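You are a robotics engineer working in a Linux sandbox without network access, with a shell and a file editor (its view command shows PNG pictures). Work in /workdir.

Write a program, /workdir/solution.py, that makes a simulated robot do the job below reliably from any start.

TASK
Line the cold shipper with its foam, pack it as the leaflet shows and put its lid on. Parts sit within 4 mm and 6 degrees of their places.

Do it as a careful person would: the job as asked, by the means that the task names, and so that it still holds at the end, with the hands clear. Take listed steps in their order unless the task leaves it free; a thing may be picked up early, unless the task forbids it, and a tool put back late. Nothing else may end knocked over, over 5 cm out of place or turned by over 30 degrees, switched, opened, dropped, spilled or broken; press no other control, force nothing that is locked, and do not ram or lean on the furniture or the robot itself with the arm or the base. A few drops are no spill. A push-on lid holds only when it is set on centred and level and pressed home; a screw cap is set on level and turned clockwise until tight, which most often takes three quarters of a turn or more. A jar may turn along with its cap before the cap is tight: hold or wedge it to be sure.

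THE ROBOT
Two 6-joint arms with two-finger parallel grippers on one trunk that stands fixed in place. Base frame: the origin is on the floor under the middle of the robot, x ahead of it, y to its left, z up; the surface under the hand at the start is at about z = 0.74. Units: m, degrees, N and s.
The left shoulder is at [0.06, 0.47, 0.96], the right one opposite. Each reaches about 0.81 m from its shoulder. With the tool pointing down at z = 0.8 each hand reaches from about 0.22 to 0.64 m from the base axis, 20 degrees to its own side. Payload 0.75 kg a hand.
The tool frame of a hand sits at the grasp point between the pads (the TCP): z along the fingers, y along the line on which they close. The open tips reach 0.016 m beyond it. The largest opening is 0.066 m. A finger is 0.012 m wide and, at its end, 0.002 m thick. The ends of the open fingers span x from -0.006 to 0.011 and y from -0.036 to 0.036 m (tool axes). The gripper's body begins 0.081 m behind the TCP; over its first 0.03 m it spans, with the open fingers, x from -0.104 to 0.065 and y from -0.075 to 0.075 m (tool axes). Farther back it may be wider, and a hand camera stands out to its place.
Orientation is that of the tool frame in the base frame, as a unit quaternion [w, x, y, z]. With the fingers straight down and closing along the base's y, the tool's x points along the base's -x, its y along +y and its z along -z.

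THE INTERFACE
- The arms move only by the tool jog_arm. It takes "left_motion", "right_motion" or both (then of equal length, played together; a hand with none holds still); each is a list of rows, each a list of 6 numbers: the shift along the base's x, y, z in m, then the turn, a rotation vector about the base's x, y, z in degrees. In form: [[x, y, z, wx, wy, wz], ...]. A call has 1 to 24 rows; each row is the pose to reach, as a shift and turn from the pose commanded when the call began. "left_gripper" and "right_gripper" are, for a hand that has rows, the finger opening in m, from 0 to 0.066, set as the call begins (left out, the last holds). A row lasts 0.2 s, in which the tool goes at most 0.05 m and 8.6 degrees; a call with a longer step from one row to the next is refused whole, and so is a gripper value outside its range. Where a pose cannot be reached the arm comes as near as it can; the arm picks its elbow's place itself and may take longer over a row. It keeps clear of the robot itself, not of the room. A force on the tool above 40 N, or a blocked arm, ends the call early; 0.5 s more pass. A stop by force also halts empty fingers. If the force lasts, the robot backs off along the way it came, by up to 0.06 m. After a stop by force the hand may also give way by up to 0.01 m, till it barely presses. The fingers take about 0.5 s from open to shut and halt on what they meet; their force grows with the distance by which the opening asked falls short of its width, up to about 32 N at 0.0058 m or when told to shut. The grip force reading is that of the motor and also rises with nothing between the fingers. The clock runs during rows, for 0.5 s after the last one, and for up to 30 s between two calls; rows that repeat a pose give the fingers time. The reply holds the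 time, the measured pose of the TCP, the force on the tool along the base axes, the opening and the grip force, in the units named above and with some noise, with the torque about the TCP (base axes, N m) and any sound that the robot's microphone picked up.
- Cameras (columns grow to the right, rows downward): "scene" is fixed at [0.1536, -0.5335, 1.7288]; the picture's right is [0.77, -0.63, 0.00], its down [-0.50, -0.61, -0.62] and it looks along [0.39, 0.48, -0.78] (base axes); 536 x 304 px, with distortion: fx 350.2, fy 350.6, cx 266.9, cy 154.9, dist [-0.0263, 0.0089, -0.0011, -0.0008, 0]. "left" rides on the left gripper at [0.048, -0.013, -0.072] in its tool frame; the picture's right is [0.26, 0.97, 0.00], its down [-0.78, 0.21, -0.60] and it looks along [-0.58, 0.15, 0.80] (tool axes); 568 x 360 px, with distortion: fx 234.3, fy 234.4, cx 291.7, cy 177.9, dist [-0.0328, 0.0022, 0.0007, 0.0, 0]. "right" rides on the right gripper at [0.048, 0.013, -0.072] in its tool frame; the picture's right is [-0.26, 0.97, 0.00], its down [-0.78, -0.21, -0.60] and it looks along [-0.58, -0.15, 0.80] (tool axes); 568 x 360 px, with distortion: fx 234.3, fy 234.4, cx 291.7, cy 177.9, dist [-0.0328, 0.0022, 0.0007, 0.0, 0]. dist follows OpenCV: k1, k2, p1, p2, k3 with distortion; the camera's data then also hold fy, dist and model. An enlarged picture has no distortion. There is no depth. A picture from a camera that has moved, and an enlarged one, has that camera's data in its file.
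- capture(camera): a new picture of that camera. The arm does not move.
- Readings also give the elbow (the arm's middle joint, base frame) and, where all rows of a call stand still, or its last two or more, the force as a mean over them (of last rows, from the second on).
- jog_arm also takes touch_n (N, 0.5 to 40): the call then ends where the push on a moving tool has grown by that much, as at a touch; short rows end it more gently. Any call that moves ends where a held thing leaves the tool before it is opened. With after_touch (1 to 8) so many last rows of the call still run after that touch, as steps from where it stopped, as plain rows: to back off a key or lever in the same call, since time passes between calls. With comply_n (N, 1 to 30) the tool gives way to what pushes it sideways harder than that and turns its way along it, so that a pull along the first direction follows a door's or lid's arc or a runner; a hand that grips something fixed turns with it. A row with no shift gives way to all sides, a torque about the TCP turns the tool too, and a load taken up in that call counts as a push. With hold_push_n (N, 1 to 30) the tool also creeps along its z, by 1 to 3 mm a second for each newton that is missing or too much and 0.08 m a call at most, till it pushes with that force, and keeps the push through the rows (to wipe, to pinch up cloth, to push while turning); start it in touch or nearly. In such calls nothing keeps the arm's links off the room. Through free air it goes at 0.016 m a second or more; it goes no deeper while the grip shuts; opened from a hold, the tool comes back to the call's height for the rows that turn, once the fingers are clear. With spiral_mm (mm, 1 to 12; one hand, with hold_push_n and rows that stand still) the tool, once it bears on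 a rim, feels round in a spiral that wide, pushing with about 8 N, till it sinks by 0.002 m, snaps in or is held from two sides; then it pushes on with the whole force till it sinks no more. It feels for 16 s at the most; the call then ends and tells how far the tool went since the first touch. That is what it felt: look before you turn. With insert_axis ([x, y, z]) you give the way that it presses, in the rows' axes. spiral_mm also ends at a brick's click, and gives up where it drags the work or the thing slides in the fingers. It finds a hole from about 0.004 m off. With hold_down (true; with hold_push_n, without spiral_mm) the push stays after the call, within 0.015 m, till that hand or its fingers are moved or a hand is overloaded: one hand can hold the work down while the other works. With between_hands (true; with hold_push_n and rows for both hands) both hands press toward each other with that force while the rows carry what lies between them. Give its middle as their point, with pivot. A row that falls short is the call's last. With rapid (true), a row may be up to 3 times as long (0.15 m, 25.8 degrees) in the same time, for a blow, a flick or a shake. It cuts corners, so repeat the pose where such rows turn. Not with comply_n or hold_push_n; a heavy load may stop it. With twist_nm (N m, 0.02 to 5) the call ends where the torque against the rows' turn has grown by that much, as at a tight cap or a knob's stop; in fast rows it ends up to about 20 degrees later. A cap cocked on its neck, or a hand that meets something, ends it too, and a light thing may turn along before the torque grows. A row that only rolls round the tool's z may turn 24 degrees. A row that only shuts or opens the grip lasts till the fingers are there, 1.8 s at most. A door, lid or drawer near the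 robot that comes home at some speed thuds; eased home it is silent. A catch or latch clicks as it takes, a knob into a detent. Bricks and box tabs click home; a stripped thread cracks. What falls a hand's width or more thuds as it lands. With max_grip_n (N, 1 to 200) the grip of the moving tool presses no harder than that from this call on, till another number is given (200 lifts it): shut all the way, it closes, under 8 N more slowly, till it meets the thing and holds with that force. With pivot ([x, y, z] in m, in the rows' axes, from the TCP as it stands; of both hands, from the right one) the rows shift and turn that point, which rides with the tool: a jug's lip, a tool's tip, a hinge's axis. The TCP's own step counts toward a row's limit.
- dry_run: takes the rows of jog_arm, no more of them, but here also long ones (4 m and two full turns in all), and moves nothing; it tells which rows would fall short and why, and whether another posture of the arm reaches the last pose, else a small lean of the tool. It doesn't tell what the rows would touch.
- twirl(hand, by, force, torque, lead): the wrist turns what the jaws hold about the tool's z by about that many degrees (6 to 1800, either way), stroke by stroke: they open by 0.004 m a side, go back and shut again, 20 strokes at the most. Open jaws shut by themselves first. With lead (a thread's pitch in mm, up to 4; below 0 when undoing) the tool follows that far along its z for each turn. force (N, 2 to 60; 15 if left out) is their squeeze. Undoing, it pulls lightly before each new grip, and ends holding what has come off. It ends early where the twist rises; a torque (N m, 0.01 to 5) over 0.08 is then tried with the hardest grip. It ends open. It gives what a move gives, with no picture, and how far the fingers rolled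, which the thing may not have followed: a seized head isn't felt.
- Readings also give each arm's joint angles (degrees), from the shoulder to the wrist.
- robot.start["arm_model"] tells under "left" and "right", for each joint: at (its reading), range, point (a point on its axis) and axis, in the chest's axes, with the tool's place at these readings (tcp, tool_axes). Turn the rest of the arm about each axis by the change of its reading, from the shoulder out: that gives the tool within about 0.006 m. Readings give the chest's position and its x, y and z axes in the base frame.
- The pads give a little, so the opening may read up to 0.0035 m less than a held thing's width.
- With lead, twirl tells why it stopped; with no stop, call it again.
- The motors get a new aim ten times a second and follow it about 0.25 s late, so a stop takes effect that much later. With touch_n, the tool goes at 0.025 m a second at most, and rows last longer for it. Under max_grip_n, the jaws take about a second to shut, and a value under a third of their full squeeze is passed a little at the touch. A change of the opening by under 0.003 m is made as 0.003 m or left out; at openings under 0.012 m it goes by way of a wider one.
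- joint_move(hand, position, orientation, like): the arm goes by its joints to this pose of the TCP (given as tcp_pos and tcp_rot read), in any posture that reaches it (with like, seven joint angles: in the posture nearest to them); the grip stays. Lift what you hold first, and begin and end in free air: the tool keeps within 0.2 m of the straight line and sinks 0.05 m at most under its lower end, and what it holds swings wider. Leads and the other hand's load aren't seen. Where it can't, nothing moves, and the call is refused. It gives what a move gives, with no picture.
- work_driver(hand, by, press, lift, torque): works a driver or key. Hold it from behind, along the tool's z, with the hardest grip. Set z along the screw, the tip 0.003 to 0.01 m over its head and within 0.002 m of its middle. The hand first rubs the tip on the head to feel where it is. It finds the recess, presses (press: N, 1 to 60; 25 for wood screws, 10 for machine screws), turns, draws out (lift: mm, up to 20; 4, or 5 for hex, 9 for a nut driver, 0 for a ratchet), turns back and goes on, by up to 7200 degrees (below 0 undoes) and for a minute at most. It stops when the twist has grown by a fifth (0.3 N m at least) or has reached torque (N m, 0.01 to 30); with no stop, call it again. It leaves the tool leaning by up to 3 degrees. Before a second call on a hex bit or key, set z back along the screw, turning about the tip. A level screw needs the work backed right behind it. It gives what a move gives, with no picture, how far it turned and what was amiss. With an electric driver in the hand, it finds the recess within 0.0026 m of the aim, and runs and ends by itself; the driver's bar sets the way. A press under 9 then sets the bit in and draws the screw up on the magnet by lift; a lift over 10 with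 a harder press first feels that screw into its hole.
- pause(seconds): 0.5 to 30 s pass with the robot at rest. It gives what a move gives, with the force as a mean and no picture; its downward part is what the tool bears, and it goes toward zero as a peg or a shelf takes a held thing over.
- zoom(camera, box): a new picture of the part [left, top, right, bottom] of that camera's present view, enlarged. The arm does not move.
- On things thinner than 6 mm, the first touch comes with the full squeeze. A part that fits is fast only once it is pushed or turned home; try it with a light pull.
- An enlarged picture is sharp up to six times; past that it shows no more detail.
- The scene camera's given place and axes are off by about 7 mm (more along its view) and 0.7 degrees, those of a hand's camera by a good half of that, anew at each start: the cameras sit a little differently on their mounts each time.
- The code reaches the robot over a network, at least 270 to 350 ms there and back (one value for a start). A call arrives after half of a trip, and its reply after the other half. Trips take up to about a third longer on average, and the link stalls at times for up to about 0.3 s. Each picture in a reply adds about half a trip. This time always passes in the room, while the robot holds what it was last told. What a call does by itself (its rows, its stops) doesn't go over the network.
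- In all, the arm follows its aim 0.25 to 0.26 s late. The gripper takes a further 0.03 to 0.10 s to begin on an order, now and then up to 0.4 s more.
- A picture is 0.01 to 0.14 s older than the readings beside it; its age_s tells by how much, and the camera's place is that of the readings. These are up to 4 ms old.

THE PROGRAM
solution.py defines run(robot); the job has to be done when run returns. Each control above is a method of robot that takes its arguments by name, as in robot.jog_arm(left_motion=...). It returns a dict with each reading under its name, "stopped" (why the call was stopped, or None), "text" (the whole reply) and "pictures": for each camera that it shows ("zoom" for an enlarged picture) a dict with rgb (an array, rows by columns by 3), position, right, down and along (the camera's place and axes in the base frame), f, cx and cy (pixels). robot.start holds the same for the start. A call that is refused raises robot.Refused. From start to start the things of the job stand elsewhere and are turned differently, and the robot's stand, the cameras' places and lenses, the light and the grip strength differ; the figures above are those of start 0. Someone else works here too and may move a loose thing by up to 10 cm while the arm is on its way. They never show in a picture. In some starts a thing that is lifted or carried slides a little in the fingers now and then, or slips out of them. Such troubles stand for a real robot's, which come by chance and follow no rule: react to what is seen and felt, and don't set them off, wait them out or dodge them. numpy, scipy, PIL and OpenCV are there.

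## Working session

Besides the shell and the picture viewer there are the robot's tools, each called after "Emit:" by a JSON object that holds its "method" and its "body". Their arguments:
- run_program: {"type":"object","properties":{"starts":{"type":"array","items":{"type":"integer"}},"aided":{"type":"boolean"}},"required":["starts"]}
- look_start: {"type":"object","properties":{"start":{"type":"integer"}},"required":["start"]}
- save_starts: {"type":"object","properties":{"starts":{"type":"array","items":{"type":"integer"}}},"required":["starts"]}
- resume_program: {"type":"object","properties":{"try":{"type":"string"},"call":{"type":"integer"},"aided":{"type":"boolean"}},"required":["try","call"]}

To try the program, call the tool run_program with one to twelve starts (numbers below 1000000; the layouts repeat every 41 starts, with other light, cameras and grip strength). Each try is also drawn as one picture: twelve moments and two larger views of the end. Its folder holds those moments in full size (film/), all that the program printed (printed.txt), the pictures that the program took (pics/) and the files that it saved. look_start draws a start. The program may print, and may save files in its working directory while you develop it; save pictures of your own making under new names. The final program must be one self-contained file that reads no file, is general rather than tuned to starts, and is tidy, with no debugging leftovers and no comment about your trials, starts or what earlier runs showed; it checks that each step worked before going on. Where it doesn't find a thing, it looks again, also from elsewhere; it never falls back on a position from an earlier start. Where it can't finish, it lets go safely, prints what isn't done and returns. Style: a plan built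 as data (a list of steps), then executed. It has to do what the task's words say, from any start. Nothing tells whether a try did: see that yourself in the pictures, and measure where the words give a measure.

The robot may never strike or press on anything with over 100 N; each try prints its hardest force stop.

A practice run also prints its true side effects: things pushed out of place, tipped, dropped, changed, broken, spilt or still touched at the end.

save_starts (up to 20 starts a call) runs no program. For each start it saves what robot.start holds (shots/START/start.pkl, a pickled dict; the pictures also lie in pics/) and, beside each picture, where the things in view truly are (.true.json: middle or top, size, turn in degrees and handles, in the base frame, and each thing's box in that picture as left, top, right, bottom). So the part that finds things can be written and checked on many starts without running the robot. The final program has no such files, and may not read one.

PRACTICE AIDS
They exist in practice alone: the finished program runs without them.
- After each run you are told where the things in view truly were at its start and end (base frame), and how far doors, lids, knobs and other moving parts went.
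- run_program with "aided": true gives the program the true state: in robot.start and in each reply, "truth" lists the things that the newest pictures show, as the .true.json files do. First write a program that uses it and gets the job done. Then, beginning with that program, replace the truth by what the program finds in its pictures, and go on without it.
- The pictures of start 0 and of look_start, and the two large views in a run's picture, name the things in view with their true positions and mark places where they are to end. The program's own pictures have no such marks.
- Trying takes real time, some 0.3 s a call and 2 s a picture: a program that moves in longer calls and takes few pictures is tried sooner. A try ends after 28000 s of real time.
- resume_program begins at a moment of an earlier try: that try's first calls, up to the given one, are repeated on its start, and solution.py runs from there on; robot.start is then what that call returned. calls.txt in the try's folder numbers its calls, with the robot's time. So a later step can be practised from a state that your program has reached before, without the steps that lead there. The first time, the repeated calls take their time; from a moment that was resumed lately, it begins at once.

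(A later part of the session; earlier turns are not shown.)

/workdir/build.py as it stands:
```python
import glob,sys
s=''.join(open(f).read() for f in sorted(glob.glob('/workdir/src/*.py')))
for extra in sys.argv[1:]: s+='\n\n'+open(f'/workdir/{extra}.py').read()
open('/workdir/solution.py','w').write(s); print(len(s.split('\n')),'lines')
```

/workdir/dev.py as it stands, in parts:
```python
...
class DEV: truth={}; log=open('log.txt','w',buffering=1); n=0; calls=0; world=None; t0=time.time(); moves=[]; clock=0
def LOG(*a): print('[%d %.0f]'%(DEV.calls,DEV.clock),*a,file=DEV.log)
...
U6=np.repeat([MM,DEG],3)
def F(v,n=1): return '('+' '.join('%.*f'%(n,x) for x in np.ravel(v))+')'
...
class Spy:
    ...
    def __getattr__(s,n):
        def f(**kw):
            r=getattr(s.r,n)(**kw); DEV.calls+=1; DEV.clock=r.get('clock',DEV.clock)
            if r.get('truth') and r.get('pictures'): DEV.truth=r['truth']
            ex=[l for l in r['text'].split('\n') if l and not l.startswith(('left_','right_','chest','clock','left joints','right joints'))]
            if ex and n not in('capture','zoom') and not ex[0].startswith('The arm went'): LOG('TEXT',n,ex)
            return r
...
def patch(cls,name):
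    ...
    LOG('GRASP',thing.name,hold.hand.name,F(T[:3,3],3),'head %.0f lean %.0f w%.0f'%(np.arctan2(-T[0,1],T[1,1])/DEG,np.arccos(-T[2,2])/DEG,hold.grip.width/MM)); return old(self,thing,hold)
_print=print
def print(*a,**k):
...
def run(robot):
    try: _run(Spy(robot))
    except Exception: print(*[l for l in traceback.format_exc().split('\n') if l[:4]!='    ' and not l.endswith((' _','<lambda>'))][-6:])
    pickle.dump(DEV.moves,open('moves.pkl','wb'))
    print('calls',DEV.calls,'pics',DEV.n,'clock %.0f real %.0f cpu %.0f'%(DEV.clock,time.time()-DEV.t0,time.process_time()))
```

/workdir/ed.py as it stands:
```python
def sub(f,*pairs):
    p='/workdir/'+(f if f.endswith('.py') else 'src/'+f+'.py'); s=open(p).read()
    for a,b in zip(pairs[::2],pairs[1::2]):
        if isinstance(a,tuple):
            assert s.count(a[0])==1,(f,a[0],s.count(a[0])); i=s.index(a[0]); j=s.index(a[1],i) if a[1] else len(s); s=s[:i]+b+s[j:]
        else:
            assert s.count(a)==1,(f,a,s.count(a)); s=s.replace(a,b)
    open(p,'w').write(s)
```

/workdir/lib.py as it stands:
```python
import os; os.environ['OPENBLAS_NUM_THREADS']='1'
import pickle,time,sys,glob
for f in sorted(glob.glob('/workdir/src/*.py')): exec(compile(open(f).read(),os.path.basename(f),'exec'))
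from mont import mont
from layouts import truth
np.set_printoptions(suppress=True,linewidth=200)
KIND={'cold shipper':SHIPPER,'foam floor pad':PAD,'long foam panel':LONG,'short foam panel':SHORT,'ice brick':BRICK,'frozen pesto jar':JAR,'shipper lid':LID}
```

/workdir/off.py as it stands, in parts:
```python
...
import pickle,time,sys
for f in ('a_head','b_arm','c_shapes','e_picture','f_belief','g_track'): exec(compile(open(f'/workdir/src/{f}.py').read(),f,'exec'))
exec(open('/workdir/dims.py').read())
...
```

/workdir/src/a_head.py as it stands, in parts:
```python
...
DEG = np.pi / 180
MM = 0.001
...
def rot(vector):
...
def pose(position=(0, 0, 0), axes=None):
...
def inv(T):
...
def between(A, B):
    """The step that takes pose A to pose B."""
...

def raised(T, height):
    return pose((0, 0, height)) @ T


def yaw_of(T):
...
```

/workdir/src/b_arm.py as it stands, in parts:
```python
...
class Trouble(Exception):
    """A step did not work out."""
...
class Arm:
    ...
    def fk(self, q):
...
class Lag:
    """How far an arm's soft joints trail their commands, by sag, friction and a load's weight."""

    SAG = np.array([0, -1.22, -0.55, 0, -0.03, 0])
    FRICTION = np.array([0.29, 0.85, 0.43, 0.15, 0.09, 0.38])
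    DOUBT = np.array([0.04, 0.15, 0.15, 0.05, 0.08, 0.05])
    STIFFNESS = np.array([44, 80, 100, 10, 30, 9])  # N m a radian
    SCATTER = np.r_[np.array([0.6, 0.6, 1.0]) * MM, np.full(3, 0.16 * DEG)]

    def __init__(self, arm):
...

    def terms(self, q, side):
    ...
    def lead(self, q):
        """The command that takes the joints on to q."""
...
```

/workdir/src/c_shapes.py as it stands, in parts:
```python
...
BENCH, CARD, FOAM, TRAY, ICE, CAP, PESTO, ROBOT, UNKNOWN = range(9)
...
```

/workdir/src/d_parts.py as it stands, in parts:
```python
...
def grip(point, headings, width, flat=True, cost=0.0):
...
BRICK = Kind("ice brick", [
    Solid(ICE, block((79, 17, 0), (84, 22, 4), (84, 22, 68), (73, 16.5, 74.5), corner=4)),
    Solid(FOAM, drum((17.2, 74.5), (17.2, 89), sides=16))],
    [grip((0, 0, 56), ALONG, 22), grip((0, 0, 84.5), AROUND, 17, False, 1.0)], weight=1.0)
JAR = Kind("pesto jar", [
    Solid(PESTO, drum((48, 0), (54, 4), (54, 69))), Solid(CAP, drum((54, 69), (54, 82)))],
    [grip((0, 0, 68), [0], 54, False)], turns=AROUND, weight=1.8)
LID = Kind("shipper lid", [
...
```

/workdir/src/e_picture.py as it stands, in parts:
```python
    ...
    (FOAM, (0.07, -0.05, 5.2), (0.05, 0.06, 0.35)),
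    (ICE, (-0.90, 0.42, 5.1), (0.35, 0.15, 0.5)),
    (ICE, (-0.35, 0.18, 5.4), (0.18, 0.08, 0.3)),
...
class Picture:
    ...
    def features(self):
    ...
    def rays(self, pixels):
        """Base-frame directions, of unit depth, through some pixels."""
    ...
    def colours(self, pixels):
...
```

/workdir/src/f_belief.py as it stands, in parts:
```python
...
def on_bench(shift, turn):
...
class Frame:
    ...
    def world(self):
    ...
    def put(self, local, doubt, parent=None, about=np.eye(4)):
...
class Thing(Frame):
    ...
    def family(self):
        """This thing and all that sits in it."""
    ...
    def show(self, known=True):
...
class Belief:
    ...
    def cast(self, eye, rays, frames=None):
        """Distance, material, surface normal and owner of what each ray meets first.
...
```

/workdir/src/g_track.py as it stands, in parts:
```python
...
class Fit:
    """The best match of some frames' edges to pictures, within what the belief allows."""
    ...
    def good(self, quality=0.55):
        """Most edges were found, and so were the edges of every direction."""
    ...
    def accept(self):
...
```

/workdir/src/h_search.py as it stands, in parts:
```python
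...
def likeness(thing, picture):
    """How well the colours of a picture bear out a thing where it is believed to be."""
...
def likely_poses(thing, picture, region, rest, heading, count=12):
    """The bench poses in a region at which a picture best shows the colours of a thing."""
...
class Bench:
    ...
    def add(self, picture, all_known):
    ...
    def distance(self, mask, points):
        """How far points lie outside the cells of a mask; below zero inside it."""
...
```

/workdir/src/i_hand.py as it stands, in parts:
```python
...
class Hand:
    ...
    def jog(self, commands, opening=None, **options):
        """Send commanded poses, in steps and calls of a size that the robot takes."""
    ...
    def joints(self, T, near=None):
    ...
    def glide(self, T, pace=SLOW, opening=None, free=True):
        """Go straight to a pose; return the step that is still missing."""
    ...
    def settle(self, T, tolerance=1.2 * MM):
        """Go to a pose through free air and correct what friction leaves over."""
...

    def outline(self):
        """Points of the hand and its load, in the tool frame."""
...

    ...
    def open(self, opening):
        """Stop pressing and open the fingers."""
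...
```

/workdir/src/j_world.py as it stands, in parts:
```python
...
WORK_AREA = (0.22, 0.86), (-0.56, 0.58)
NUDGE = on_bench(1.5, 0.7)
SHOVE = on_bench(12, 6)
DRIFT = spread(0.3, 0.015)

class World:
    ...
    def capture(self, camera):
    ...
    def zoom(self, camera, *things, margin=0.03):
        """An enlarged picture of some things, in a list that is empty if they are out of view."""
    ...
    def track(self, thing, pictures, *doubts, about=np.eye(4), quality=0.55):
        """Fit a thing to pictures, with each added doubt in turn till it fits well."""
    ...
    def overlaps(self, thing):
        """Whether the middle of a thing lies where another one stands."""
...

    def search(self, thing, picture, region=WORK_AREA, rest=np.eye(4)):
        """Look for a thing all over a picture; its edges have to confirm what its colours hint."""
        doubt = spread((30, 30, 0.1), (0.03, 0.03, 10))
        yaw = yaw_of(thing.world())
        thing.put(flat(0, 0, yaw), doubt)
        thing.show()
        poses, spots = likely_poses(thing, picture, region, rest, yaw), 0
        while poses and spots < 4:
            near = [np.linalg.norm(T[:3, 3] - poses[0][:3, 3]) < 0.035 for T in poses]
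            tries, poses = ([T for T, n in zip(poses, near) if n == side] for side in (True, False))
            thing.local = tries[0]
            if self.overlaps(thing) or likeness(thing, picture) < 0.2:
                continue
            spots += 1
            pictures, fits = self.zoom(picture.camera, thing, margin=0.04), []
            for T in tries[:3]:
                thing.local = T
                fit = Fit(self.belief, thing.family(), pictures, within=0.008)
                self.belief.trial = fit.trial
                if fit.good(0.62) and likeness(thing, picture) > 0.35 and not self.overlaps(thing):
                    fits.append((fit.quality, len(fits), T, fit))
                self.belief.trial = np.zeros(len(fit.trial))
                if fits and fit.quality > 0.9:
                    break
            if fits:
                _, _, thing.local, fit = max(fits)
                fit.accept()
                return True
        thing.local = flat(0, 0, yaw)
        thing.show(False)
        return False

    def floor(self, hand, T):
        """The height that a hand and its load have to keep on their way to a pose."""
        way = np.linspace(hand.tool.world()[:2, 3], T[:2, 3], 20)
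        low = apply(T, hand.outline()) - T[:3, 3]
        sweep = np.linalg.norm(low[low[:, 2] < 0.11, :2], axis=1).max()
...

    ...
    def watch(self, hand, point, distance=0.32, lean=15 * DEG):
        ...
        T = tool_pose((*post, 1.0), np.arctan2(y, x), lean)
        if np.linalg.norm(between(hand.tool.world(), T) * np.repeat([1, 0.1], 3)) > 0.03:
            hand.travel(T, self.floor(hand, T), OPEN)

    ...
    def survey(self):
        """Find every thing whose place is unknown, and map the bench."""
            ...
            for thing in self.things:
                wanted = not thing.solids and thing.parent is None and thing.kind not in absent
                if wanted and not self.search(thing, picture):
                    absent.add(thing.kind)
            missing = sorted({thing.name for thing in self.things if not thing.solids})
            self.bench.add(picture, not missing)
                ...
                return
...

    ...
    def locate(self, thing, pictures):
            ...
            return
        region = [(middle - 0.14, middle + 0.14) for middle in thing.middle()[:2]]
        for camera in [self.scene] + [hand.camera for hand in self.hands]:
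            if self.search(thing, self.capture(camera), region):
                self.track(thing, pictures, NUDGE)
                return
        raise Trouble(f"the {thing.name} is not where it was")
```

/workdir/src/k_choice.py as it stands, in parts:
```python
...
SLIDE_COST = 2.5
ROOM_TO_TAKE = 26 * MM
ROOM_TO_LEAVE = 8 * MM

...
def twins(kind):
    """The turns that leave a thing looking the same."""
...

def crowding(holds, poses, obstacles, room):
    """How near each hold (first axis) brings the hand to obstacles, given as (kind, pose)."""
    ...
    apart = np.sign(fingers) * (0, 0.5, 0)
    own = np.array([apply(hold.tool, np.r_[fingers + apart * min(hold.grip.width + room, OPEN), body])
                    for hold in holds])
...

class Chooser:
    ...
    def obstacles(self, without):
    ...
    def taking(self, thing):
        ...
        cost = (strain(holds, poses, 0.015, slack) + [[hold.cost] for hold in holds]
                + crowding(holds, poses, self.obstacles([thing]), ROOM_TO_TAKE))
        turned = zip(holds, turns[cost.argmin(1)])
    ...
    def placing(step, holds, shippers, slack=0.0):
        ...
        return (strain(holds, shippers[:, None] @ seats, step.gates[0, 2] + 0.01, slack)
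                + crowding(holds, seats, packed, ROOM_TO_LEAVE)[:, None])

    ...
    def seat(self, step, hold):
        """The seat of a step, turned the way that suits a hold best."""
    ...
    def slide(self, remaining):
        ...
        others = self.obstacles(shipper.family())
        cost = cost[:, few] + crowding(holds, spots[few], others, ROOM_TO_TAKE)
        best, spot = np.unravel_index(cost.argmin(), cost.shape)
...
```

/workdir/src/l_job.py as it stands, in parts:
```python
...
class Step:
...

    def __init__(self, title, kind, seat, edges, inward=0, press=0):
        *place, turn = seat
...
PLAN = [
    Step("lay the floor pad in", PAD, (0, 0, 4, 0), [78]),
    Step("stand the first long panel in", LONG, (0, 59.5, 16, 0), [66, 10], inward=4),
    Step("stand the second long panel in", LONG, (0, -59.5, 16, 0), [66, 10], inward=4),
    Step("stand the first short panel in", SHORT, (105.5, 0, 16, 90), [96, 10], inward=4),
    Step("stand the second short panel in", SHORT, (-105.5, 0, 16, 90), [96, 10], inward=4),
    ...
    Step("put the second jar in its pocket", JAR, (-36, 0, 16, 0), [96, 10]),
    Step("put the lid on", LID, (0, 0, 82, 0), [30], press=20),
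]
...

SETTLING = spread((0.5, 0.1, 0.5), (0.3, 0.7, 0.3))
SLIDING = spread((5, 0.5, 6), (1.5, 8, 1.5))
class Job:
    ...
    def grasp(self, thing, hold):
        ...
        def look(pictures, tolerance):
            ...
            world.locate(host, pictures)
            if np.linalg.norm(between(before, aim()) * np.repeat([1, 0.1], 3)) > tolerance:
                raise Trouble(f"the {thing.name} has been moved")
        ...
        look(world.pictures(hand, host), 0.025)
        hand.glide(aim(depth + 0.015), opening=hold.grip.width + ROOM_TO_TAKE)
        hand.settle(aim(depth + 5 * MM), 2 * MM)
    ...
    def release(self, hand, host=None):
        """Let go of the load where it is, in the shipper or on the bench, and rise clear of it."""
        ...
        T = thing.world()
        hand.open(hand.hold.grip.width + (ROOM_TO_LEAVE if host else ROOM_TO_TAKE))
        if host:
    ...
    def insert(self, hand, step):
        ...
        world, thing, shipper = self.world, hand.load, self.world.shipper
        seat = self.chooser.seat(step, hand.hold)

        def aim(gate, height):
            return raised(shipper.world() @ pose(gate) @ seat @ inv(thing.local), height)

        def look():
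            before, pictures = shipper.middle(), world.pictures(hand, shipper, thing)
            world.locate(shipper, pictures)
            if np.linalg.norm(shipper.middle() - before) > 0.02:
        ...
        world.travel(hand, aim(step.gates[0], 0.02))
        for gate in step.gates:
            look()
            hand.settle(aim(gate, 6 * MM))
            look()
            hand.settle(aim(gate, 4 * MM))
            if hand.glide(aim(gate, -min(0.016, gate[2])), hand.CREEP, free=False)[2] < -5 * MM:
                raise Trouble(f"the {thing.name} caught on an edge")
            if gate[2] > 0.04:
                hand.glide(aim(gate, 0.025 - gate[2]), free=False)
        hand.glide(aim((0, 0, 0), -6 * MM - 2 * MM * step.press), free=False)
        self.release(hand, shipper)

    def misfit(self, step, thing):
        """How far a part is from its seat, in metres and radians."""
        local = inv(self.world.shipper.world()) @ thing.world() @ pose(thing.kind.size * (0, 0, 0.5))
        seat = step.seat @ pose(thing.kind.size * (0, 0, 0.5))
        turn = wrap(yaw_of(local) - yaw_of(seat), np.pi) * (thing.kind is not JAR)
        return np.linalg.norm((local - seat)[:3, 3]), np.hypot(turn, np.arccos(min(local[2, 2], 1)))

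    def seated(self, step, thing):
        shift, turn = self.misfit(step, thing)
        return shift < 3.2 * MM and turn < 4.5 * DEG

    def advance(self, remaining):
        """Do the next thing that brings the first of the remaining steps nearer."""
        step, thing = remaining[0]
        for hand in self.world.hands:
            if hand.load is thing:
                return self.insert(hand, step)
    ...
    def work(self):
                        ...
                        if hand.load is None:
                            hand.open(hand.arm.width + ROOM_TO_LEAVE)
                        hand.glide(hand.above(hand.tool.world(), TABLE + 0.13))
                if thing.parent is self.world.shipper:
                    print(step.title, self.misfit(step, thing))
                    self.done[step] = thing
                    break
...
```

```bash
cd /workdir && cat > e2.py <<'E'
from ed import sub
sub('b_arm','np.array([44, 80, 100, 10, 30, 9])','np.array([60, 220, 290, 60, 100, 15])')
sub('d_parts','weight=1.0)','weight=1.5)','weight=1.8)','weight=2.5)')
sub('e_picture','''    (ICE, (-0.90''','''    (FOAM, (-0.10, 0.14, 5.25), (0.06, 0.07, 0.3)),
    (CARD, (0.20, -0.17, 4.55), (0.08, 0.08, 0.2)),
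    (ICE, (-0.90''')
sub('i_hand','''    def outline(self):''','''    def push(self, force, radii=(0,) * 4):
        """Press straight down with some newtons, circling round the present place meanwhile."""
        here, q = self.tool.world(), self.arm.q
        bend = force * self.lag.terms(q, self.lag.side)[:, -1]
        path = [self.joints(pose(rot((0, 0, k * 60 * DEG))[:, 0] * radius) @ here, q)
                for k, radius in enumerate(radii)]
        self.jog([self.arm.fk(self.lag.lead(q) - bend * min(1, (k + 1) / 3))
                  for k, q in enumerate(path)])

    def lower(self, T):
        """Creep down to a pose; where the load bears on an edge, feel around for the way in."""
        for radius in 0, 2 * MM, 3.5 * MM:
            if radius:
                self.push(4, [radius] * 7 + [0])
            if self.glide(T, self.CREEP, free=False)[2] > -5 * MM:
                return
        raise Trouble(f"the {self.load.name} caught on an edge")

    def outline(self):''')
sub('j_world',('    def search(self','    def floor('),'''    def search(self, thing, picture, region=WORK_AREA, rest=np.eye(4)):
        """Look for a thing all over a picture; its edges have to confirm what its colours hint.

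        Returns its pose and a closer picture of it, or None. The belief stays as it was."""
        belief, heading, found = self.belief, yaw_of(thing.world()), []
        saved = thing.local, thing.parent, belief.cov.copy(), bool(thing.solids)
        thing.put(thing.local, ANYWHERE)
        thing.show()
        poses, spots = likely_poses(thing, picture, region, rest, heading), 0
        while poses and spots < 4 and not found:
            near = [np.linalg.norm(T[:3, 3] - poses[0][:3, 3]) < 0.035 for T in poses]
            tries, poses = ([T for T, n in zip(poses, near) if n == side] for side in (True, False))
            thing.local = tries[0]
            if self.overlaps(thing) or likeness(thing, picture) < 0.2:
                continue
            spots += 1
            closer = self.zoom(picture.camera, thing, margin=0.04)
            for thing.local in tries[:3]:
                fit = Fit(belief, thing.family(), closer, within=0.008)
                belief.trial = fit.trial
                if fit.good(0.66) and likeness(thing, picture) > 0.35 and not self.overlaps(thing):
                    found.append((fit.quality, len(found), thing.world(), closer))
                belief.trial = np.zeros(len(fit.trial))
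                if found and fit.quality > 0.9:
                    break
        thing.local, thing.parent, belief.cov, known = saved
        thing.show(known)
        return max(found)[2:] if found else None

    def adopt(self, thing, T, pictures):
        """Believe that a thing stands where a search has found it."""
        thing.put(T, ANYWHERE)
        thing.show()
        Fit(self.belief, thing.family(), pictures, within=0).accept()

''',
'DRIFT = spread','ANYWHERE = on_bench(30, 10)\nDRIFT = spread',
('                wanted = not thing','            missing ='),'''                if thing.solids or thing.parent or thing.kind in absent:
                    continue
                if found := self.search(thing, picture):
                    self.adopt(thing, *found)
                else:
                    absent.add(thing.kind)
''',
('        region = [(middle - 0.14',None),'''        region = [(middle - 0.14, middle + 0.14) for middle in thing.middle()[:2]]
        for camera in [self.scene] + [hand.camera for hand in self.hands]:
            if found := self.search(thing, self.capture(camera), region):
                if distance(found[0], thing.world()) > 0.012:
                    self.adopt(thing, *found)
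                self.track(thing, pictures + found[1], NUDGE, SHOVE, quality=0.45)
                return
        if not self.track(thing, pictures, NUDGE):
            thing.show(False)
            raise Trouble(f"the {thing.name} is not where it was")
''',
'np.linalg.norm(between(hand.tool.world(), T) * np.repeat([1, 0.1], 3)) > 0.03','distance(hand.tool.world(), T) > 0.03')
sub('a_head','def raised(','''def distance(A, B):
    """How far apart two poses are, a radian counting as a tenth of a metre."""
    return np.linalg.norm(between(A, B) * np.repeat([1, 0.1], 3))


def raised(''')
sub('k_choice','ROOM_TO_TAKE = 26 * MM\nROOM_TO_LEAVE = 8 * MM','ROOM = 26 * MM  # by how much the open fingers are wider than what they take or leave',
'def crowding(holds, poses, obstacles, room)','def crowding(holds, poses, obstacles)','hold.grip.width + room','hold.grip.width + ROOM',
'self.obstacles([thing]), ROOM_TO_TAKE)','self.obstacles([thing]))','packed, ROOM_TO_LEAVE)','packed)','others, ROOM_TO_TAKE)','others)')
sub('l_job','(0, 0, 82, 0), [30], press=20','(0, 0, 84, 0), [28, 0], press=8','inward=0, press=0','inward=0, press=2',
'np.linalg.norm(between(before, aim()) * np.repeat([1, 0.1], 3)) > tolerance','distance(before, aim()) > tolerance',
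'hold.grip.width + ROOM_TO_TAKE','hold.grip.width + ROOM','(ROOM_TO_LEAVE if host else ROOM_TO_TAKE)','ROOM','hand.arm.width + ROOM_TO_LEAVE','hand.arm.width + ROOM',
('        seat = self.chooser.seat(step, hand.hold)','        def look():\n            before, pictures'),'''        seat = self.chooser.seat(step, hand.hold)
        pad = self.done[PLAN[0]] if step.kind in (BRICK, JAR) else None

        def aim(gate, height):
            frame = pad.world() @ inv(self.nearest_seat(PLAN[0], pad)) if pad else shipper.world()
            return raised(frame @ pose(gate) @ seat @ inv(thing.local), height)

''',
('        for gate in step.gates:\n','    def advance'),'''        look()
        for gate in step.gates:
            hand.glide(aim(gate, 7 * MM), free=False)
            for _ in range(3):
                before = aim(gate, 0)
                look()
                hand.settle(aim(gate, 4 * MM))
                if distance(before, aim(gate, 0)) < 2 * MM:
                    break
            hand.lower(aim(gate, -min(0.016, gate[2])))
        hand.glide(aim((0, 0, 0), -2 * MM), free=False)
        hand.push(step.press)
        self.release(hand, shipper)

    @staticmethod
    def nearest_seat(step, thing):
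        return min(step.seat @ twins(step.kind), key=lambda seat: distance(seat, thing.local))

    def misfit(self, step, thing):
        """How far the middle of a part in the shipper is from its place, and how far it is turned."""
        middle = pose(thing.kind.size * (0, 0, 0.5))
        off = between(self.nearest_seat(step, thing) @ middle, thing.local @ middle)
        return np.linalg.norm(off[:3]), np.linalg.norm(off[3:5] if step.kind is JAR else off[3:])

    def seated(self, step, thing):
        return thing.parent is self.world.shipper and np.all(self.misfit(step, thing) < TOLERANCE)

''',
'SETTLING = ','TOLERANCE = np.array([3.2 * MM, 4.5 * DEG])\nSETTLING = ',
'''                if thing.parent is self.world.shipper:
                    print(step.title, self.misfit(step, thing))
''','''                    if not all(thing.solids for thing in self.world.things):
                        self.world.survey()
                if self.seated(step, thing):
''')
sub('dev.py',"""not l.startswith(('left_',""","""not l.startswith(('stops so far','left_',""",
"""_print=print""","""DEV.colours=[]
@patch(World,'pictures')
def _(old,self,*a):
    DEV.pending=old(self,*a); return DEV.pending
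DEV.pending=[]
@patch(Hand,'jog')
def _(old,self,*a,**k):
    for p in DEV.pending:
        px=np.random.uniform(8,p.size-9,(1500,2)); eye=p.camera.world()[:3,3]
        R=[p.camera.belief.cast(eye,p.rays(px+d)) for d in ((0,0),(5,0),(-5,0),(0,5),(0,-5))]
        ok=np.all([(r[1]==R[0][1])&(r[3]==R[0][3]) for r in R],0)&(R[0][3]>=0)
        P=eye+R[0][0][:,None]*p.rays(px); ok&=(R[0][3]>0)|(np.linalg.norm(P-DEV.world.shipper.middle(),axis=1)<0.22)&(P[:,0]>0.36)&(P[:,0]<0.6)
        f=p.features()[px[:,1].astype(int),px[:,0].astype(int)]
        DEV.colours.append((p.id,p.camera.name,R[0][1][ok].astype(np.int8),f[ok].astype(np.float16)))
    DEV.pending=[]
    return old(self,*a,**k)
@patch(Hand,'push')
def _(old,self,f,*a):
    T=self.tool.world(); old(self,f,*a); LOG(' push',f,a and a[0][0],F(between(T,self.tool.world())/U6),'F',F(self.reply[self.name+'_wrist_force'],0),'weight %.1f'%self.lag.weights[-1])
_print=print""",
"""    pickle.dump(DEV.moves""","""    pickle.dump(DEV.colours,open('colours.pkl','wb')); pickle.dump(DEV.moves""")
E
python3 e2.py && python3 build.py dev && cat t_plan.py && python3 t_plan.py 0 1 2 4 7 8 11 23 2>&1 | cut -c1-400
```

```text
1888 lines
from lib import *
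from multiprocessing import Pool
class R: Refused=KeyError
def build(s):
    r=R(); r.start=pickle.load(open(f'shots/{s}/start.pkl','rb')); j=Job(r); w=j.world; T=truth(s)
    free=list(w.things)
    for t in T:
        k=KIND.get(t['name'])
        if k and k not in (LONG,SHORT):
            th=next(x for x in free if x.kind is k); free.remove(th); th.put(flat(*t['centre'][:2],(t['yaw']+90*(k is BRICK))*DEG),on_bench(1,1)); th.show()
    far=max(t['centre'] for t in T if t['name']=='long foam panel'); w.rack.put(flat(far[0]-.055,far[1],-np.pi/2),on_bench(1,1)); w.rack.show()
    c=w.bench.cells; top=(c[:,0]>far[0]-0.34)&(c[:,1]<far[1]+0.15); lf=[t for t in T if t['name']=='cold shipper leaflet']
    cl=(np.abs(c[:,0]-lf[0]['centre'][0])<.1)&(np.abs(c[:,1]-lf[0]['centre'][1])<.22) if lf else top&False
    w.bench.bare.flat[:]=top&~cl; w.bench.covered.flat[:]=cl
    return j
def P(T): return '(%.2f %.2f %d)'%(*T[:2,3],yaw_of(T)/DEG)
def H(h): return h.hand.name[0].upper()+'%d'%round(np.arccos(-h.tool[2,2])/DEG)
def job(s):
    j=build(s); w=j.world; c=j.chooser; t0=time.time(); o=f'{s}: '+P(w.shipper.world())
    if not all(t.solids for t in w.things): return o+' missing'
    try:
        if sl:=c.slide(j.remaining()): w.shipper.local=sl[1]; o+=H(sl[0])+P(sl[1])
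        o+=' %.0fs'%(time.time()-t0)
        for step in PLAN:
            th=j.remaining()[0][1]; d,r=np.ravel(c.ways(step,th,w.shipper.world()[None])); o+=' |'
            if r<d:
                h,sp=c.relay(step,th); th.local=sp; o+=H(h)+'>'; d,r=np.ravel(c.ways(step,th,w.shipper.world()[None]))
            h=c.direct(step,th); o+=H(h)+' %.0f'%d+'!'*int(r<d); th.put(c.seat(step,h),spread(1,1),w.shipper); j.done[step]=th
    except Trouble as e: o+=str(e)
    return o+' %.0fs'%(time.time()-t0)
if __name__=='__main__':
  for o in Pool(2).map(job,[int(a) for a in sys.argv[1:]] or range(30),1): print(o)
0: (0.44 0.05 -7)L10(0.38 0.09 -97) 2s |L20 3 |L10 5 |L10 7 |L10 2 |L0 1 |R0>L20 2 |R10>L20 5 |R0>L10 4 |R0>L10 4! |R40 110 6s
1: (0.42 0.10 56)L0(0.33 0.07 86) 2s |L0 3 |L0 5 |L0 5 |L0 0 |L10 2 |R40 4 |R0 4 |R40>L0 2 |R50>L0 2 |R20 1 4s
2: (0.48 0.08 -43)L10(0.32 0.06 -88) 2s |L0 3 |L0 5 |L0 5 |L20 3 |L0 1 |R0 3 |R40 4 |R0 3 |R30>L0 2 |R20 1 5s
4: (0.47 0.15 -110)L0(0.41 0.15 -110) 2s |L20 3 |L0 6 |L0 7 |L0 1 |L0 1 |R20>L20 2 |R0>L20 3 |R0>L0 2 |R0>L0 3 |R50 108 6s
7: (0.51 -0.01 -98)R20(0.39 -0.01 -22) 2s |L20 3 |L10 5 |L30 7 |L0>R40 222! |L0 0 |R20 3 |R10 3 |R10 5 |R0 3 |R10 2 4s
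8: (0.42 0.01 -109)L0(0.36 -0.00 -109) 2s |L20 3 |L20 7 |L10 6 |L30 4 |L0 0 |R0 2 |R30 3 |R0 2 |R10 5 |R10 0 3s
11: (0.58 0.09 87)L20(0.49 0.10 117) 2s |L20 3 |L10 5 |L20 7 |L0 0 |L0>R40 215! |R10>L0 2 |R0>L30 3 |L0 3 |R0>L10 7 |R10>L50 4! 6s
23: (0.44 0.12 -8) 1s |L20 3 |L0 5 |L20 7 |L30 4 |L0 0 |R10>L20 2 |R0>L0 3 |there is no way to bring the pesto jar within reach 5s
```

Emit:
{"method": "run_program", "body": {"starts": [1,5,8,10,12,13,14,15], "aided": true}}

```text
start 1: the program ran to its end; ended at 61 s after 27 calls; force stops 0; side effects: ship carton is still touched; picture: runs/015_start1/film.png
truly, at the start (base frame, m): cold shipper middle [0.416, 0.098, 0.781], turned 56.0 degrees; foam floor pad middle [0.354, 0.376, 0.784], turned -95.0 degrees; long foam panel middle [0.59, 0.38, 0.788], turned -90.0 degrees; short foam panel middle [0.48, 0.444, 0.788], turned -90.0 degrees; ice brick middle [0.492, -0.088, 0.784], turned -119.0 degrees; frozen pesto jar middle [0.611, -0.024, 0.781], turned -63.0 degrees; long foam panel middle [0.535, 0.38, 0.788], turned -90.0 degrees; short foam panel middle [0.48, 0.316, 0.788], turned -90.0 degrees; ice brick middle [0.384, -0.104, 0.784], turned -90.0 degrees; frozen pesto jar middle [0.296, -0.229, 0.781], turned 20.0 degrees; shipper lid middle [0.618, -0.291, 0.768], turned 27.0 degrees
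truly, at the end (base frame, m): cold shipper middle [0.415, 0.099, 0.781], turned 56.0 degrees; foam floor pad middle [0.354, 0.376, 0.784], turned -95.0 degrees; long foam panel middle [0.59, 0.38, 0.788], turned -90.0 degrees; short foam panel middle [0.48, 0.444, 0.788], turned -90.0 degrees; ice brick middle [0.492, -0.088, 0.784], turned -119.0 degrees; frozen pesto jar middle [0.611, -0.024, 0.781], turned -63.0 degrees; long foam panel middle [0.535, 0.38, 0.788], turned -90.0 degrees; short foam panel middle [0.48, 0.316, 0.788], turned -90.0 degrees; ice brick middle [0.384, -0.104, 0.784], turned -90.0 degrees; frozen pesto jar middle [0.296, -0.229, 0.781], turned 20.0 degrees; shipper lid middle [0.618, -0.291, 0.768], turned 27.0 degrees; cold shipper leaflet middle [0.787, 0.072, 0.873], turned -90.0 degrees; frozen sausage stromboli middle [0.475, -0.458, 0.756], turned -87.0 degrees
truly, parts that move: brown pizza box lid flap turns from 90 (shut) to 0 (open) degrees: 0 at the start, 0 to 0 on the way, 0 at the end; brown pizza box left lid wing turns from 90 (shut) to 0 (open) degrees: 0 at the start, 0 to 0 on the way, 0 at the end; brown pizza box lid turns from 90 (shut) to 0 (open) degrees: -0 at the start, -0 to -0 on the way, -0 at the end; brown pizza box left back ear turns from 90 (shut) to 0 (open) degrees: 0 at the start, 0 to 0 on the way, 0 at the end; brown pizza box back wall turns from 90 (shut) to 0 (open) degrees: -0 at the start, -0 to -0 on the way, -0 at the end
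  File "solution.py", line 1736, in advance   File "solution.py", line 1670, in slide   File "solution.py", line 1324, in make_room   File "solution.py", line 1334, in watch TypeError: 'float' object is not callable 
calls 27 pics 17 clock 61 real 59 cpu 12

start 5: the program ran to its end; ended at 106 s after 53 calls; force stops 0; side effects: ship pad is still touched; picture: runs/015_start5/film.png
truly, at the start (base frame, m): cold shipper middle [0.538, 0.046, 0.781], turned 1.0 degrees; foam floor pad middle [0.445, 0.405, 0.784], turned -86.0 degrees; long foam panel middle [0.69, 0.38, 0.788], turned -90.0 degrees; short foam panel middle [0.58, 0.444, 0.788], turned -90.0 degrees; ice brick middle [0.432, -0.109, 0.784], turned -87.0 degrees; frozen pesto jar middle [0.494, -0.257, 0.781], turned -96.0 degrees; long foam panel middle [0.635, 0.38, 0.788], turned -90.0 degrees; short foam panel middle [0.58, 0.316, 0.788], turned -90.0 degrees; ice brick middle [0.462, -0.171, 0.784], turned -75.0 degrees; frozen pesto jar middle [0.405, -0.309, 0.781], turned 90.0 degrees; shipper lid middle [0.631, -0.243, 0.768], turned -93.0 degrees
truly, at the end (base frame, m): cold shipper middle [0.414, 0.119, 0.781], turned -88.0 degrees; foam floor pad middle [0.428, 0.363, 0.809], turned -86.0 degrees; long foam panel middle [0.69, 0.38, 0.788], turned -90.0 degrees; short foam panel middle [0.58, 0.444, 0.788], turned -90.0 degrees; ice brick middle [0.432, -0.109, 0.784], turned -87.0 degrees; frozen pesto jar middle [0.494, -0.257, 0.781], turned -96.0 degrees; long foam panel middle [0.635, 0.38, 0.788], turned -90.0 degrees; short foam panel middle [0.58, 0.316, 0.788], turned -90.0 degrees; ice brick middle [0.462, -0.171, 0.784], turned -75.0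 degrees; frozen pesto jar middle [0.405, -0.309, 0.781], turned 90.0 degrees; shipper lid middle [0.631, -0.243, 0.768], turned -93.0 degrees
truly, parts that move: brown pizza box lid flap turns from 90 (shut) to 0 (open) degrees: 0 at the start, 0 to 0 on the way, 0 at the end; brown pizza box left lid wing turns from 90 (shut) to 0 (open) degrees: 0 at the start, 0 to 0 on the way, 0 at the end; brown pizza box left back ear turns from 90 (shut) to 0 (open) degrees: 0 at the start, 0 to 0 on the way, 0 at the end; brown pizza box left side turns from 90 (shut) to 0 (open) degrees: 0 at the start, 0 to 0 on the way, 0 at the end; brown pizza box lid turns from 90 (shut) to 0 (open) degrees: -0 at the start, -0 to -0 on the way, -0 at the end; brown pizza box back wall turns from 90 (shut) to 0 (open) degrees: -0 at the start, -0 to -0 on the way, -0 at the end
the foam floor pad has been moved
  File "solution.py", line 1761, in work   File "solution.py", line 1743, in advance   File "solution.py", line 1698, in insert   File "solution.py", line 1334, in watch TypeError: 'float' object is not callable 
calls 53 pics 26 clock 106 real 90 cpu 13

start 8: the program ran to its end; ended at 49 s after 22 calls; force stops 0; side effects: none; picture: runs/015_start8/film.png
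truly, at the start (base frame, m): cold shipper middle [0.417, 0.014, 0.781], turned -109.0 degrees; foam floor pad middle [0.35, 0.293, 0.784], turned 98.0 degrees; long foam panel middle [0.59, 0.28, 0.788], turned -90.0 degrees; short foam panel middle [0.48, 0.344, 0.788], turned -90.0 degrees; ice brick middle [0.34, -0.202, 0.784], turned -74.0 degrees; frozen pesto jar middle [0.373, -0.384, 0.781], turned 122.0 degrees; long foam panel middle [0.535, 0.28, 0.788], turned -90.0 degrees; short foam panel middle [0.48, 0.216, 0.788], turned -90.0 degrees; ice brick middle [0.469, -0.169, 0.784], turned -68.0 degrees; frozen pesto jar middle [0.322, -0.485, 0.781], turned -25.0 degrees; shipper lid middle [0.617, -0.327, 0.768], turned -175.0 degrees
truly, at the end (base frame, m): cold shipper middle [0.417, 0.014, 0.781], turned -109.0 degrees; foam floor pad middle [0.35, 0.293, 0.784], turned 98.0 degrees; long foam panel middle [0.59, 0.28, 0.788], turned -90.0 degrees; short foam panel middle [0.48, 0.344, 0.788], turned -90.0 degrees; ice brick middle [0.34, -0.202, 0.784], turned -74.0 degrees; frozen pesto jar middle [0.373, -0.384, 0.781], turned 122.0 degrees; long foam panel middle [0.535, 0.28, 0.788], turned -90.0 degrees; short foam panel middle [0.48, 0.216, 0.788], turned -90.0 degrees; ice brick middle [0.469, -0.169, 0.784], turned -68.0 degrees; frozen pesto jar middle [0.322, -0.485, 0.781], turned -25.0 degrees; shipper lid middle [0.617, -0.327, 0.768], turned -175.0 degrees
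truly, parts that move: brown pizza box left lid wing turns from 90 (shut) to 0 (open) degrees: 0 at the start, 0 to 0 on the way, 0 at the end; brown pizza box left back ear turns from 90 (shut) to 0 (open) degrees: 0 at the start, 0 to 0 on the way, 0 at the end; brown pizza box lid turns from 90 (shut) to 0 (open) degrees: -0 at the start, -0 to -0 on the way, -0 at the end; brown pizza box lid flap turns from 90 (shut) to 0 (open) degrees: 0 at the start, 0 to 0 on the way, 0 at the end; brown pizza box back wall turns from 90 (shut) to 0 (open) degrees: -0 at the start, -0 to -0 on the way, -0 at the end
  File "solution.py", line 1634, in grasp   File "solution.py", line 1317, in travel   File "solution.py", line 1324, in make_room   File "solution.py", line 1334, in watch TypeError: 'float' object is not callable 
calls 22 pics 18 clock 48 real 58 cpu 17

start 10: the program ran to its end; ended at 44 s after 19 calls; force stops 0; side effects: none; picture: runs/015_start10/film.png
truly, at the start (base frame, m): cold shipper middle [0.409, 0.047, 0.781], turned -62.0 degrees; foam floor pad middle [0.372, 0.346, 0.784], turned -89.0 degrees; long foam panel middle [0.59, 0.33, 0.788], turned -90.0 degrees; short foam panel middle [0.48, 0.394, 0.788], turned -90.0 degrees; ice brick middle [0.304, -0.14, 0.784], turned -74.0 degrees; frozen pesto jar middle [0.336, -0.28, 0.781], turned -148.0 degrees; long foam panel middle [0.535, 0.33, 0.788], turned -90.0 degrees; short foam panel middle [0.48, 0.266, 0.788], turned -90.0 degrees; ice brick middle [0.328, -0.203, 0.784], turned -95.0 degrees; frozen pesto jar middle [0.356, -0.408, 0.781], turned 38.0 degrees; shipper lid middle [0.561, -0.304, 0.768], turned -117.0 degrees
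truly, at the end (base frame, m): cold shipper middle [0.409, 0.047, 0.781], turned -62.0 degrees; foam floor pad middle [0.372, 0.346, 0.784], turned -89.0 degrees; long foam panel middle [0.59, 0.33, 0.788], turned -90.0 degrees; short foam panel middle [0.48, 0.394, 0.788], turned -90.0 degrees; ice brick middle [0.304, -0.14, 0.784], turned -74.0 degrees; frozen pesto jar middle [0.336, -0.28, 0.781], turned -148.0 degrees; long foam panel middle [0.535, 0.33, 0.788], turned -90.0 degrees; short foam panel middle [0.48, 0.266, 0.788], turned -90.0 degrees; ice brick middle [0.328, -0.203, 0.784], turned -95.0 degrees; frozen pesto jar middle [0.356, -0.408, 0.781], turned 38.0 degrees; shipper lid middle [0.561, -0.304, 0.768], turned -117.0 degrees
truly, parts that move: brown pizza box lid flap turns from 90 (shut) to 0 (open) degrees: 0 at the start, 0 to 0 on the way, 0 at the end; brown pizza box left lid wing turns from 90 (shut) to 0 (open) degrees: 0 at the start, 0 to 0 on the way, 0 at the end; brown pizza box lid turns from 90 (shut) to 0 (open) degrees: -0 at the start, -0 to -0 on the way, -0 at the end; brown pizza box left back ear turns from 90 (shut) to 0 (open) degrees: 0 at the start, 0 to 0 on the way, 0 at the end; brown pizza box back wall turns from 90 (shut) to 0 (open) degrees: -0 at the start, -0 to -0 on the way, -0 at the end
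  File "solution.py", line 1634, in grasp   File "solution.py", line 1317, in travel   File "solution.py", line 1324, in make_room   File "solution.py", line 1334, in watch TypeError: 'float' object is not callable 
calls 19 pics 14 clock 43 real 51 cpu 14

start 12: the program ran to its end; ended at 59 s after 31 calls; force stops 0; side effects: none; picture: runs/015_start12/film.png
truly, at the start (base frame, m): cold shipper middle [0.567, 0.098, 0.781], turned 30.0 degrees; foam floor pad middle [0.403, 0.392, 0.784], turned -82.0 degrees; long foam panel middle [0.64, 0.38, 0.788], turned -90.0 degrees; short foam panel middle [0.53, 0.444, 0.788], turned -90.0 degrees; ice brick middle [0.455, -0.094, 0.784], turned -65.0 degrees; frozen pesto jar middle [0.406, -0.244, 0.781], turned 9.0 degrees; long foam panel middle [0.585, 0.38, 0.788], turned -90.0 degrees; short foam panel middle [0.53, 0.316, 0.788], turned -90.0 degrees; ice brick middle [0.375, -0.166, 0.784], turned -88.0 degrees; frozen pesto jar middle [0.421, -0.361, 0.781], turned 110.0 degrees; shipper lid middle [0.603, -0.24, 0.768], turned -97.0 degrees
truly, at the end (base frame, m): cold shipper middle [0.488, 0.073, 0.781], turned 30.0 degrees; foam floor pad middle [0.403, 0.392, 0.784], turned -82.0 degrees; long foam panel middle [0.64, 0.38, 0.788], turned -90.0 degrees; short foam panel middle [0.53, 0.444, 0.788], turned -90.0 degrees; ice brick middle [0.455, -0.094, 0.784], turned -65.0 degrees; frozen pesto jar middle [0.406, -0.244, 0.781], turned 9.0 degrees; long foam panel middle [0.585, 0.38, 0.788], turned -90.0 degrees; short foam panel middle [0.53, 0.316, 0.788], turned -90.0 degrees; ice brick middle [0.375, -0.166, 0.784], turned -88.0 degrees; frozen pesto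 jar middle [0.421, -0.361, 0.781], turned 110.0 degrees; shipper lid middle [0.603, -0.24, 0.768], turned -97.0 degrees; cold shipper leaflet middle [0.847, 0.094, 0.873], turned -86.0 degrees
truly, parts that move: brown pizza box lid flap turns from 90 (shut) to 0 (open) degrees: 0 at the start, 0 to 0 on the way, 0 at the end; brown pizza box left lid wing turns from 90 (shut) to 0 (open) degrees: 0 at the start, 0 to 0 on the way, 0 at the end; brown pizza box lid turns from 90 (shut) to 0 (open) degrees: -0 at the start, -0 to -0 on the way, -0 at the end; brown pizza box back wall turns from 90 (shut) to 0 (open) degrees: -0 at the start, -0 to -0 on the way, -0 at the end
the cold shipper has been moved
  File "solution.py", line 1634, in grasp   File "solution.py", line 1317, in travel   File "solution.py", line 1324, in make_room   File "solution.py", line 1334, in watch TypeError: 'float' object is not callable 
calls 31 pics 19 clock 58 real 59 cpu 14

start 13: the program ran to its end; ended at 57 s after 28 calls; force stops 0; side effects: ship carton is still touched; picture: runs/015_start13/film.png
truly, at the start (base frame, m): cold shipper middle [0.517, 0.013, 0.781], turned 57.0 degrees; foam floor pad middle [0.349, 0.305, 0.784], turned -95.0 degrees; long foam panel middle [0.59, 0.28, 0.788], turned -90.0 degrees; short foam panel middle [0.48, 0.344, 0.788], turned -90.0 degrees; ice brick middle [0.464, -0.193, 0.784], turned -116.0 degrees; frozen pesto jar middle [0.312, -0.323, 0.781], turned 81.0 degrees; long foam panel middle [0.535, 0.28, 0.788], turned -90.0 degrees; short foam panel middle [0.48, 0.216, 0.788], turned -90.0 degrees; ice brick middle [0.338, -0.179, 0.784], turned -103.0 degrees; frozen pesto jar middle [0.333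, -0.469, 0.781], turned -56.0 degrees; shipper lid middle [0.613, -0.384, 0.768], turned -155.0 degrees
truly, at the end (base frame, m): cold shipper middle [0.515, 0.01, 0.781], turned 57.0 degrees; foam floor pad middle [0.349, 0.305, 0.784], turned -95.0 degrees; long foam panel middle [0.59, 0.28, 0.788], turned -90.0 degrees; short foam panel middle [0.48, 0.344, 0.788], turned -90.0 degrees; ice brick middle [0.464, -0.193, 0.784], turned -116.0 degrees; frozen pesto jar middle [0.312, -0.323, 0.781], turned 81.0 degrees; long foam panel middle [0.535, 0.28, 0.788], turned -90.0 degrees; short foam panel middle [0.48, 0.216, 0.788], turned -90.0 degrees; ice brick middle [0.338, -0.179, 0.784], turned -103.0 degrees; frozen pesto jar middle [0.333, -0.469, 0.781], turned -56.0 degrees; shipper lid middle [0.613, -0.384, 0.768], turned -155.0 degrees; cold shipper leaflet middle [0.783, 0.102, 0.873], turned -98.0 degrees
truly, parts that move: brown pizza box lid flap turns from 90 (shut) to 0 (open) degrees: 0 at the start, 0 to 0 on the way, 0 at the end; brown pizza box left lid wing turns from 90 (shut) to 0 (open) degrees: 0 at the start, 0 to 0 on the way, 0 at the end; brown pizza box lid turns from 90 (shut) to 0 (open) degrees: -0 at the start, -0 to -0 on the way, -0 at the end; brown pizza box left back ear turns from 90 (shut) to 0 (open) degrees: 0 at the start, 0 to 0 on the way, 0 at the end
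  File "solution.py", line 1736, in advance   File "solution.py", line 1670, in slide   File "solution.py", line 1324, in make_room   File "solution.py", line 1334, in watch TypeError: 'float' object is not callable 
calls 28 pics 18 clock 57 real 55 cpu 11

start 14: the program ran to its end; ended at 48 s after 20 calls; force stops 0; side effects: none; picture: runs/015_start14/film.png
truly, at the start (base frame, m): cold shipper middle [0.457, 0.083, 0.781], turned -106.0 degrees; foam floor pad middle [0.407, 0.408, 0.784], turned 79.0 degrees; long foam panel middle [0.64, 0.38, 0.788], turned -90.0 degrees; short foam panel middle [0.53, 0.444, 0.788], turned -90.0 degrees; ice brick middle [0.416, -0.098, 0.784], turned -72.0 degrees; frozen pesto jar middle [0.37, -0.238, 0.781], turned -114.0 degrees; long foam panel middle [0.585, 0.38, 0.788], turned -90.0 degrees; short foam panel middle [0.53, 0.316, 0.788], turned -90.0 degrees; ice brick middle [0.436, -0.169, 0.784], turned -86.0 degrees; frozen pesto jar middle [0.376, -0.348, 0.781], turned 141.0 degrees; shipper lid middle [0.58, -0.239, 0.768], turned -94.0 degrees
truly, at the end (base frame, m): cold shipper middle [0.457, 0.083, 0.781], turned -106.0 degrees; foam floor pad middle [0.407, 0.408, 0.784], turned 79.0 degrees; long foam panel middle [0.64, 0.38, 0.788], turned -90.0 degrees; short foam panel middle [0.53, 0.444, 0.788], turned -90.0 degrees; ice brick middle [0.416, -0.098, 0.784], turned -72.0 degrees; frozen pesto jar middle [0.37, -0.238, 0.781], turned -114.0 degrees; long foam panel middle [0.585, 0.38, 0.788], turned -90.0 degrees; short foam panel middle [0.53, 0.316, 0.788], turned -90.0 degrees; ice brick middle [0.436, -0.169, 0.784], turned -86.0 degrees; frozen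 pesto jar middle [0.376, -0.348, 0.781], turned 141.0 degrees; shipper lid middle [0.58, -0.239, 0.768], turned -94.0 degrees; cold shipper leaflet middle [0.825, 0.009, 0.873], turned -94.0 degrees
truly, parts that move: brown pizza box lid flap turns from 90 (shut) to 0 (open) degrees: 0 at the start, 0 to 0 on the way, 0 at the end; brown pizza box left lid wing turns from 90 (shut) to 0 (open) degrees: 0 at the start, 0 to 0 on the way, 0 at the end; brown pizza box lid turns from 90 (shut) to 0 (open) degrees: -0 at the start, -0 to -0 on the way, -0 at the end; brown pizza box left back ear turns from 90 (shut) to 0 (open) degrees: 0 at the start, 0 to 0 on the way, 0 at the end; brown pizza box left side turns from 90 (shut) to 0 (open) degrees: 0 at the start, 0 to 0 on the way, 0 at the end; brown pizza box back wall turns from 90 (shut) to 0 (open) degrees: -0 at the start, -0 to -0 on the way, -0 at the end
  File "solution.py", line 1669, in slide   File "solution.py", line 1635, in grasp   File "solution.py", line 1379, in pictures   File "solution.py", line 1334, in watch TypeError: 'float' object is not callable 
calls 20 pics 14 clock 48 real 48 cpu 11

start 15: the program ran to its end; ended at 103 s after 55 calls; force stops 0; side effects: none; picture: runs/015_start15/film.png
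truly, at the start (base frame, m): cold shipper middle [0.513, -0.045, 0.781], turned 12.0 degrees; foam floor pad middle [0.361, 0.342, 0.784], turned -104.0 degrees; long foam panel middle [0.59, 0.33, 0.788], turned -90.0 degrees; short foam panel middle [0.48, 0.394, 0.788], turned -90.0 degrees; ice brick middle [0.31, -0.108, 0.784], turned -93.0 degrees; frozen pesto jar middle [0.314, -0.341, 0.781], turned 55.0 degrees; long foam panel middle [0.535, 0.33, 0.788], turned -90.0 degrees; short foam panel middle [0.48, 0.266, 0.788], turned -90.0 degrees; ice brick middle [0.318, -0.199, 0.784], turned -84.0 degrees; frozen pesto jar middle [0.415, -0.309, 0.781], turned -26.0 degrees; shipper lid middle [0.617, -0.328, 0.768], turned 111.0 degrees
truly, at the end (base frame, m): cold shipper middle [0.513, -0.045, 0.781], turned 12.0 degrees; foam floor pad middle [0.361, 0.342, 0.784], turned -104.0 degrees; long foam panel middle [0.59, 0.33, 0.788], turned -90.0 degrees; short foam panel middle [0.48, 0.394, 0.788], turned -90.0 degrees; ice brick middle [0.31, -0.108, 0.784], turned -93.0 degrees; frozen pesto jar middle [0.314, -0.341, 0.781], turned 55.0 degrees; long foam panel middle [0.535, 0.33, 0.788], turned -90.0 degrees; short foam panel middle [0.48, 0.266, 0.788], turned -90.0 degrees; ice brick middle [0.318, -0.199, 0.784], turned -84.0 degrees; frozen pesto jar middle [0.415, -0.309, 0.781], turned -26.0 degrees; shipper lid middle [0.617, -0.328, 0.768], turned 111.0 degrees; cold shipper leaflet middle [0.77, 0.096, 0.873], turned -89.0 degrees; frozen sausage stromboli middle [0.475, -0.508, 0.756], turned -87.0 degrees
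truly, parts that move: brown pizza box lid flap turns from 90 (shut) to 0 (open) degrees: 0 at the start, 0 to 0 on the way, 0 at the end; brown pizza box left lid wing turns from 90 (shut) to 0 (open) degrees: 0 at the start, 0 to 0 on the way, 0 at the end; brown pizza box lid turns from 90 (shut) to 0 (open) degrees: -0 at the start, -0 to -0 on the way, -0 at the end; brown pizza box left back ear turns from 90 (shut) to 0 (open) degrees: 0 at the start, 0 to 0 on the way, 0 at the end; brown pizza box back wall turns from 90 (shut) to 0 (open) degrees: -0 at the start, -0 to -0 on the way, -0 at the end
the cold shipper has been moved
the cold shipper has been moved
the cold shipper has been moved
the cold shipper has been moved
Traceback (most recent call last):   File "solution.py", line 1884, in run   File "solution.py", line 1778, in run   File "solution.py", line 1774, in work <run_path>.Trouble: gave up 
calls 55 pics 24 clock 103 real 85 cpu 19
```

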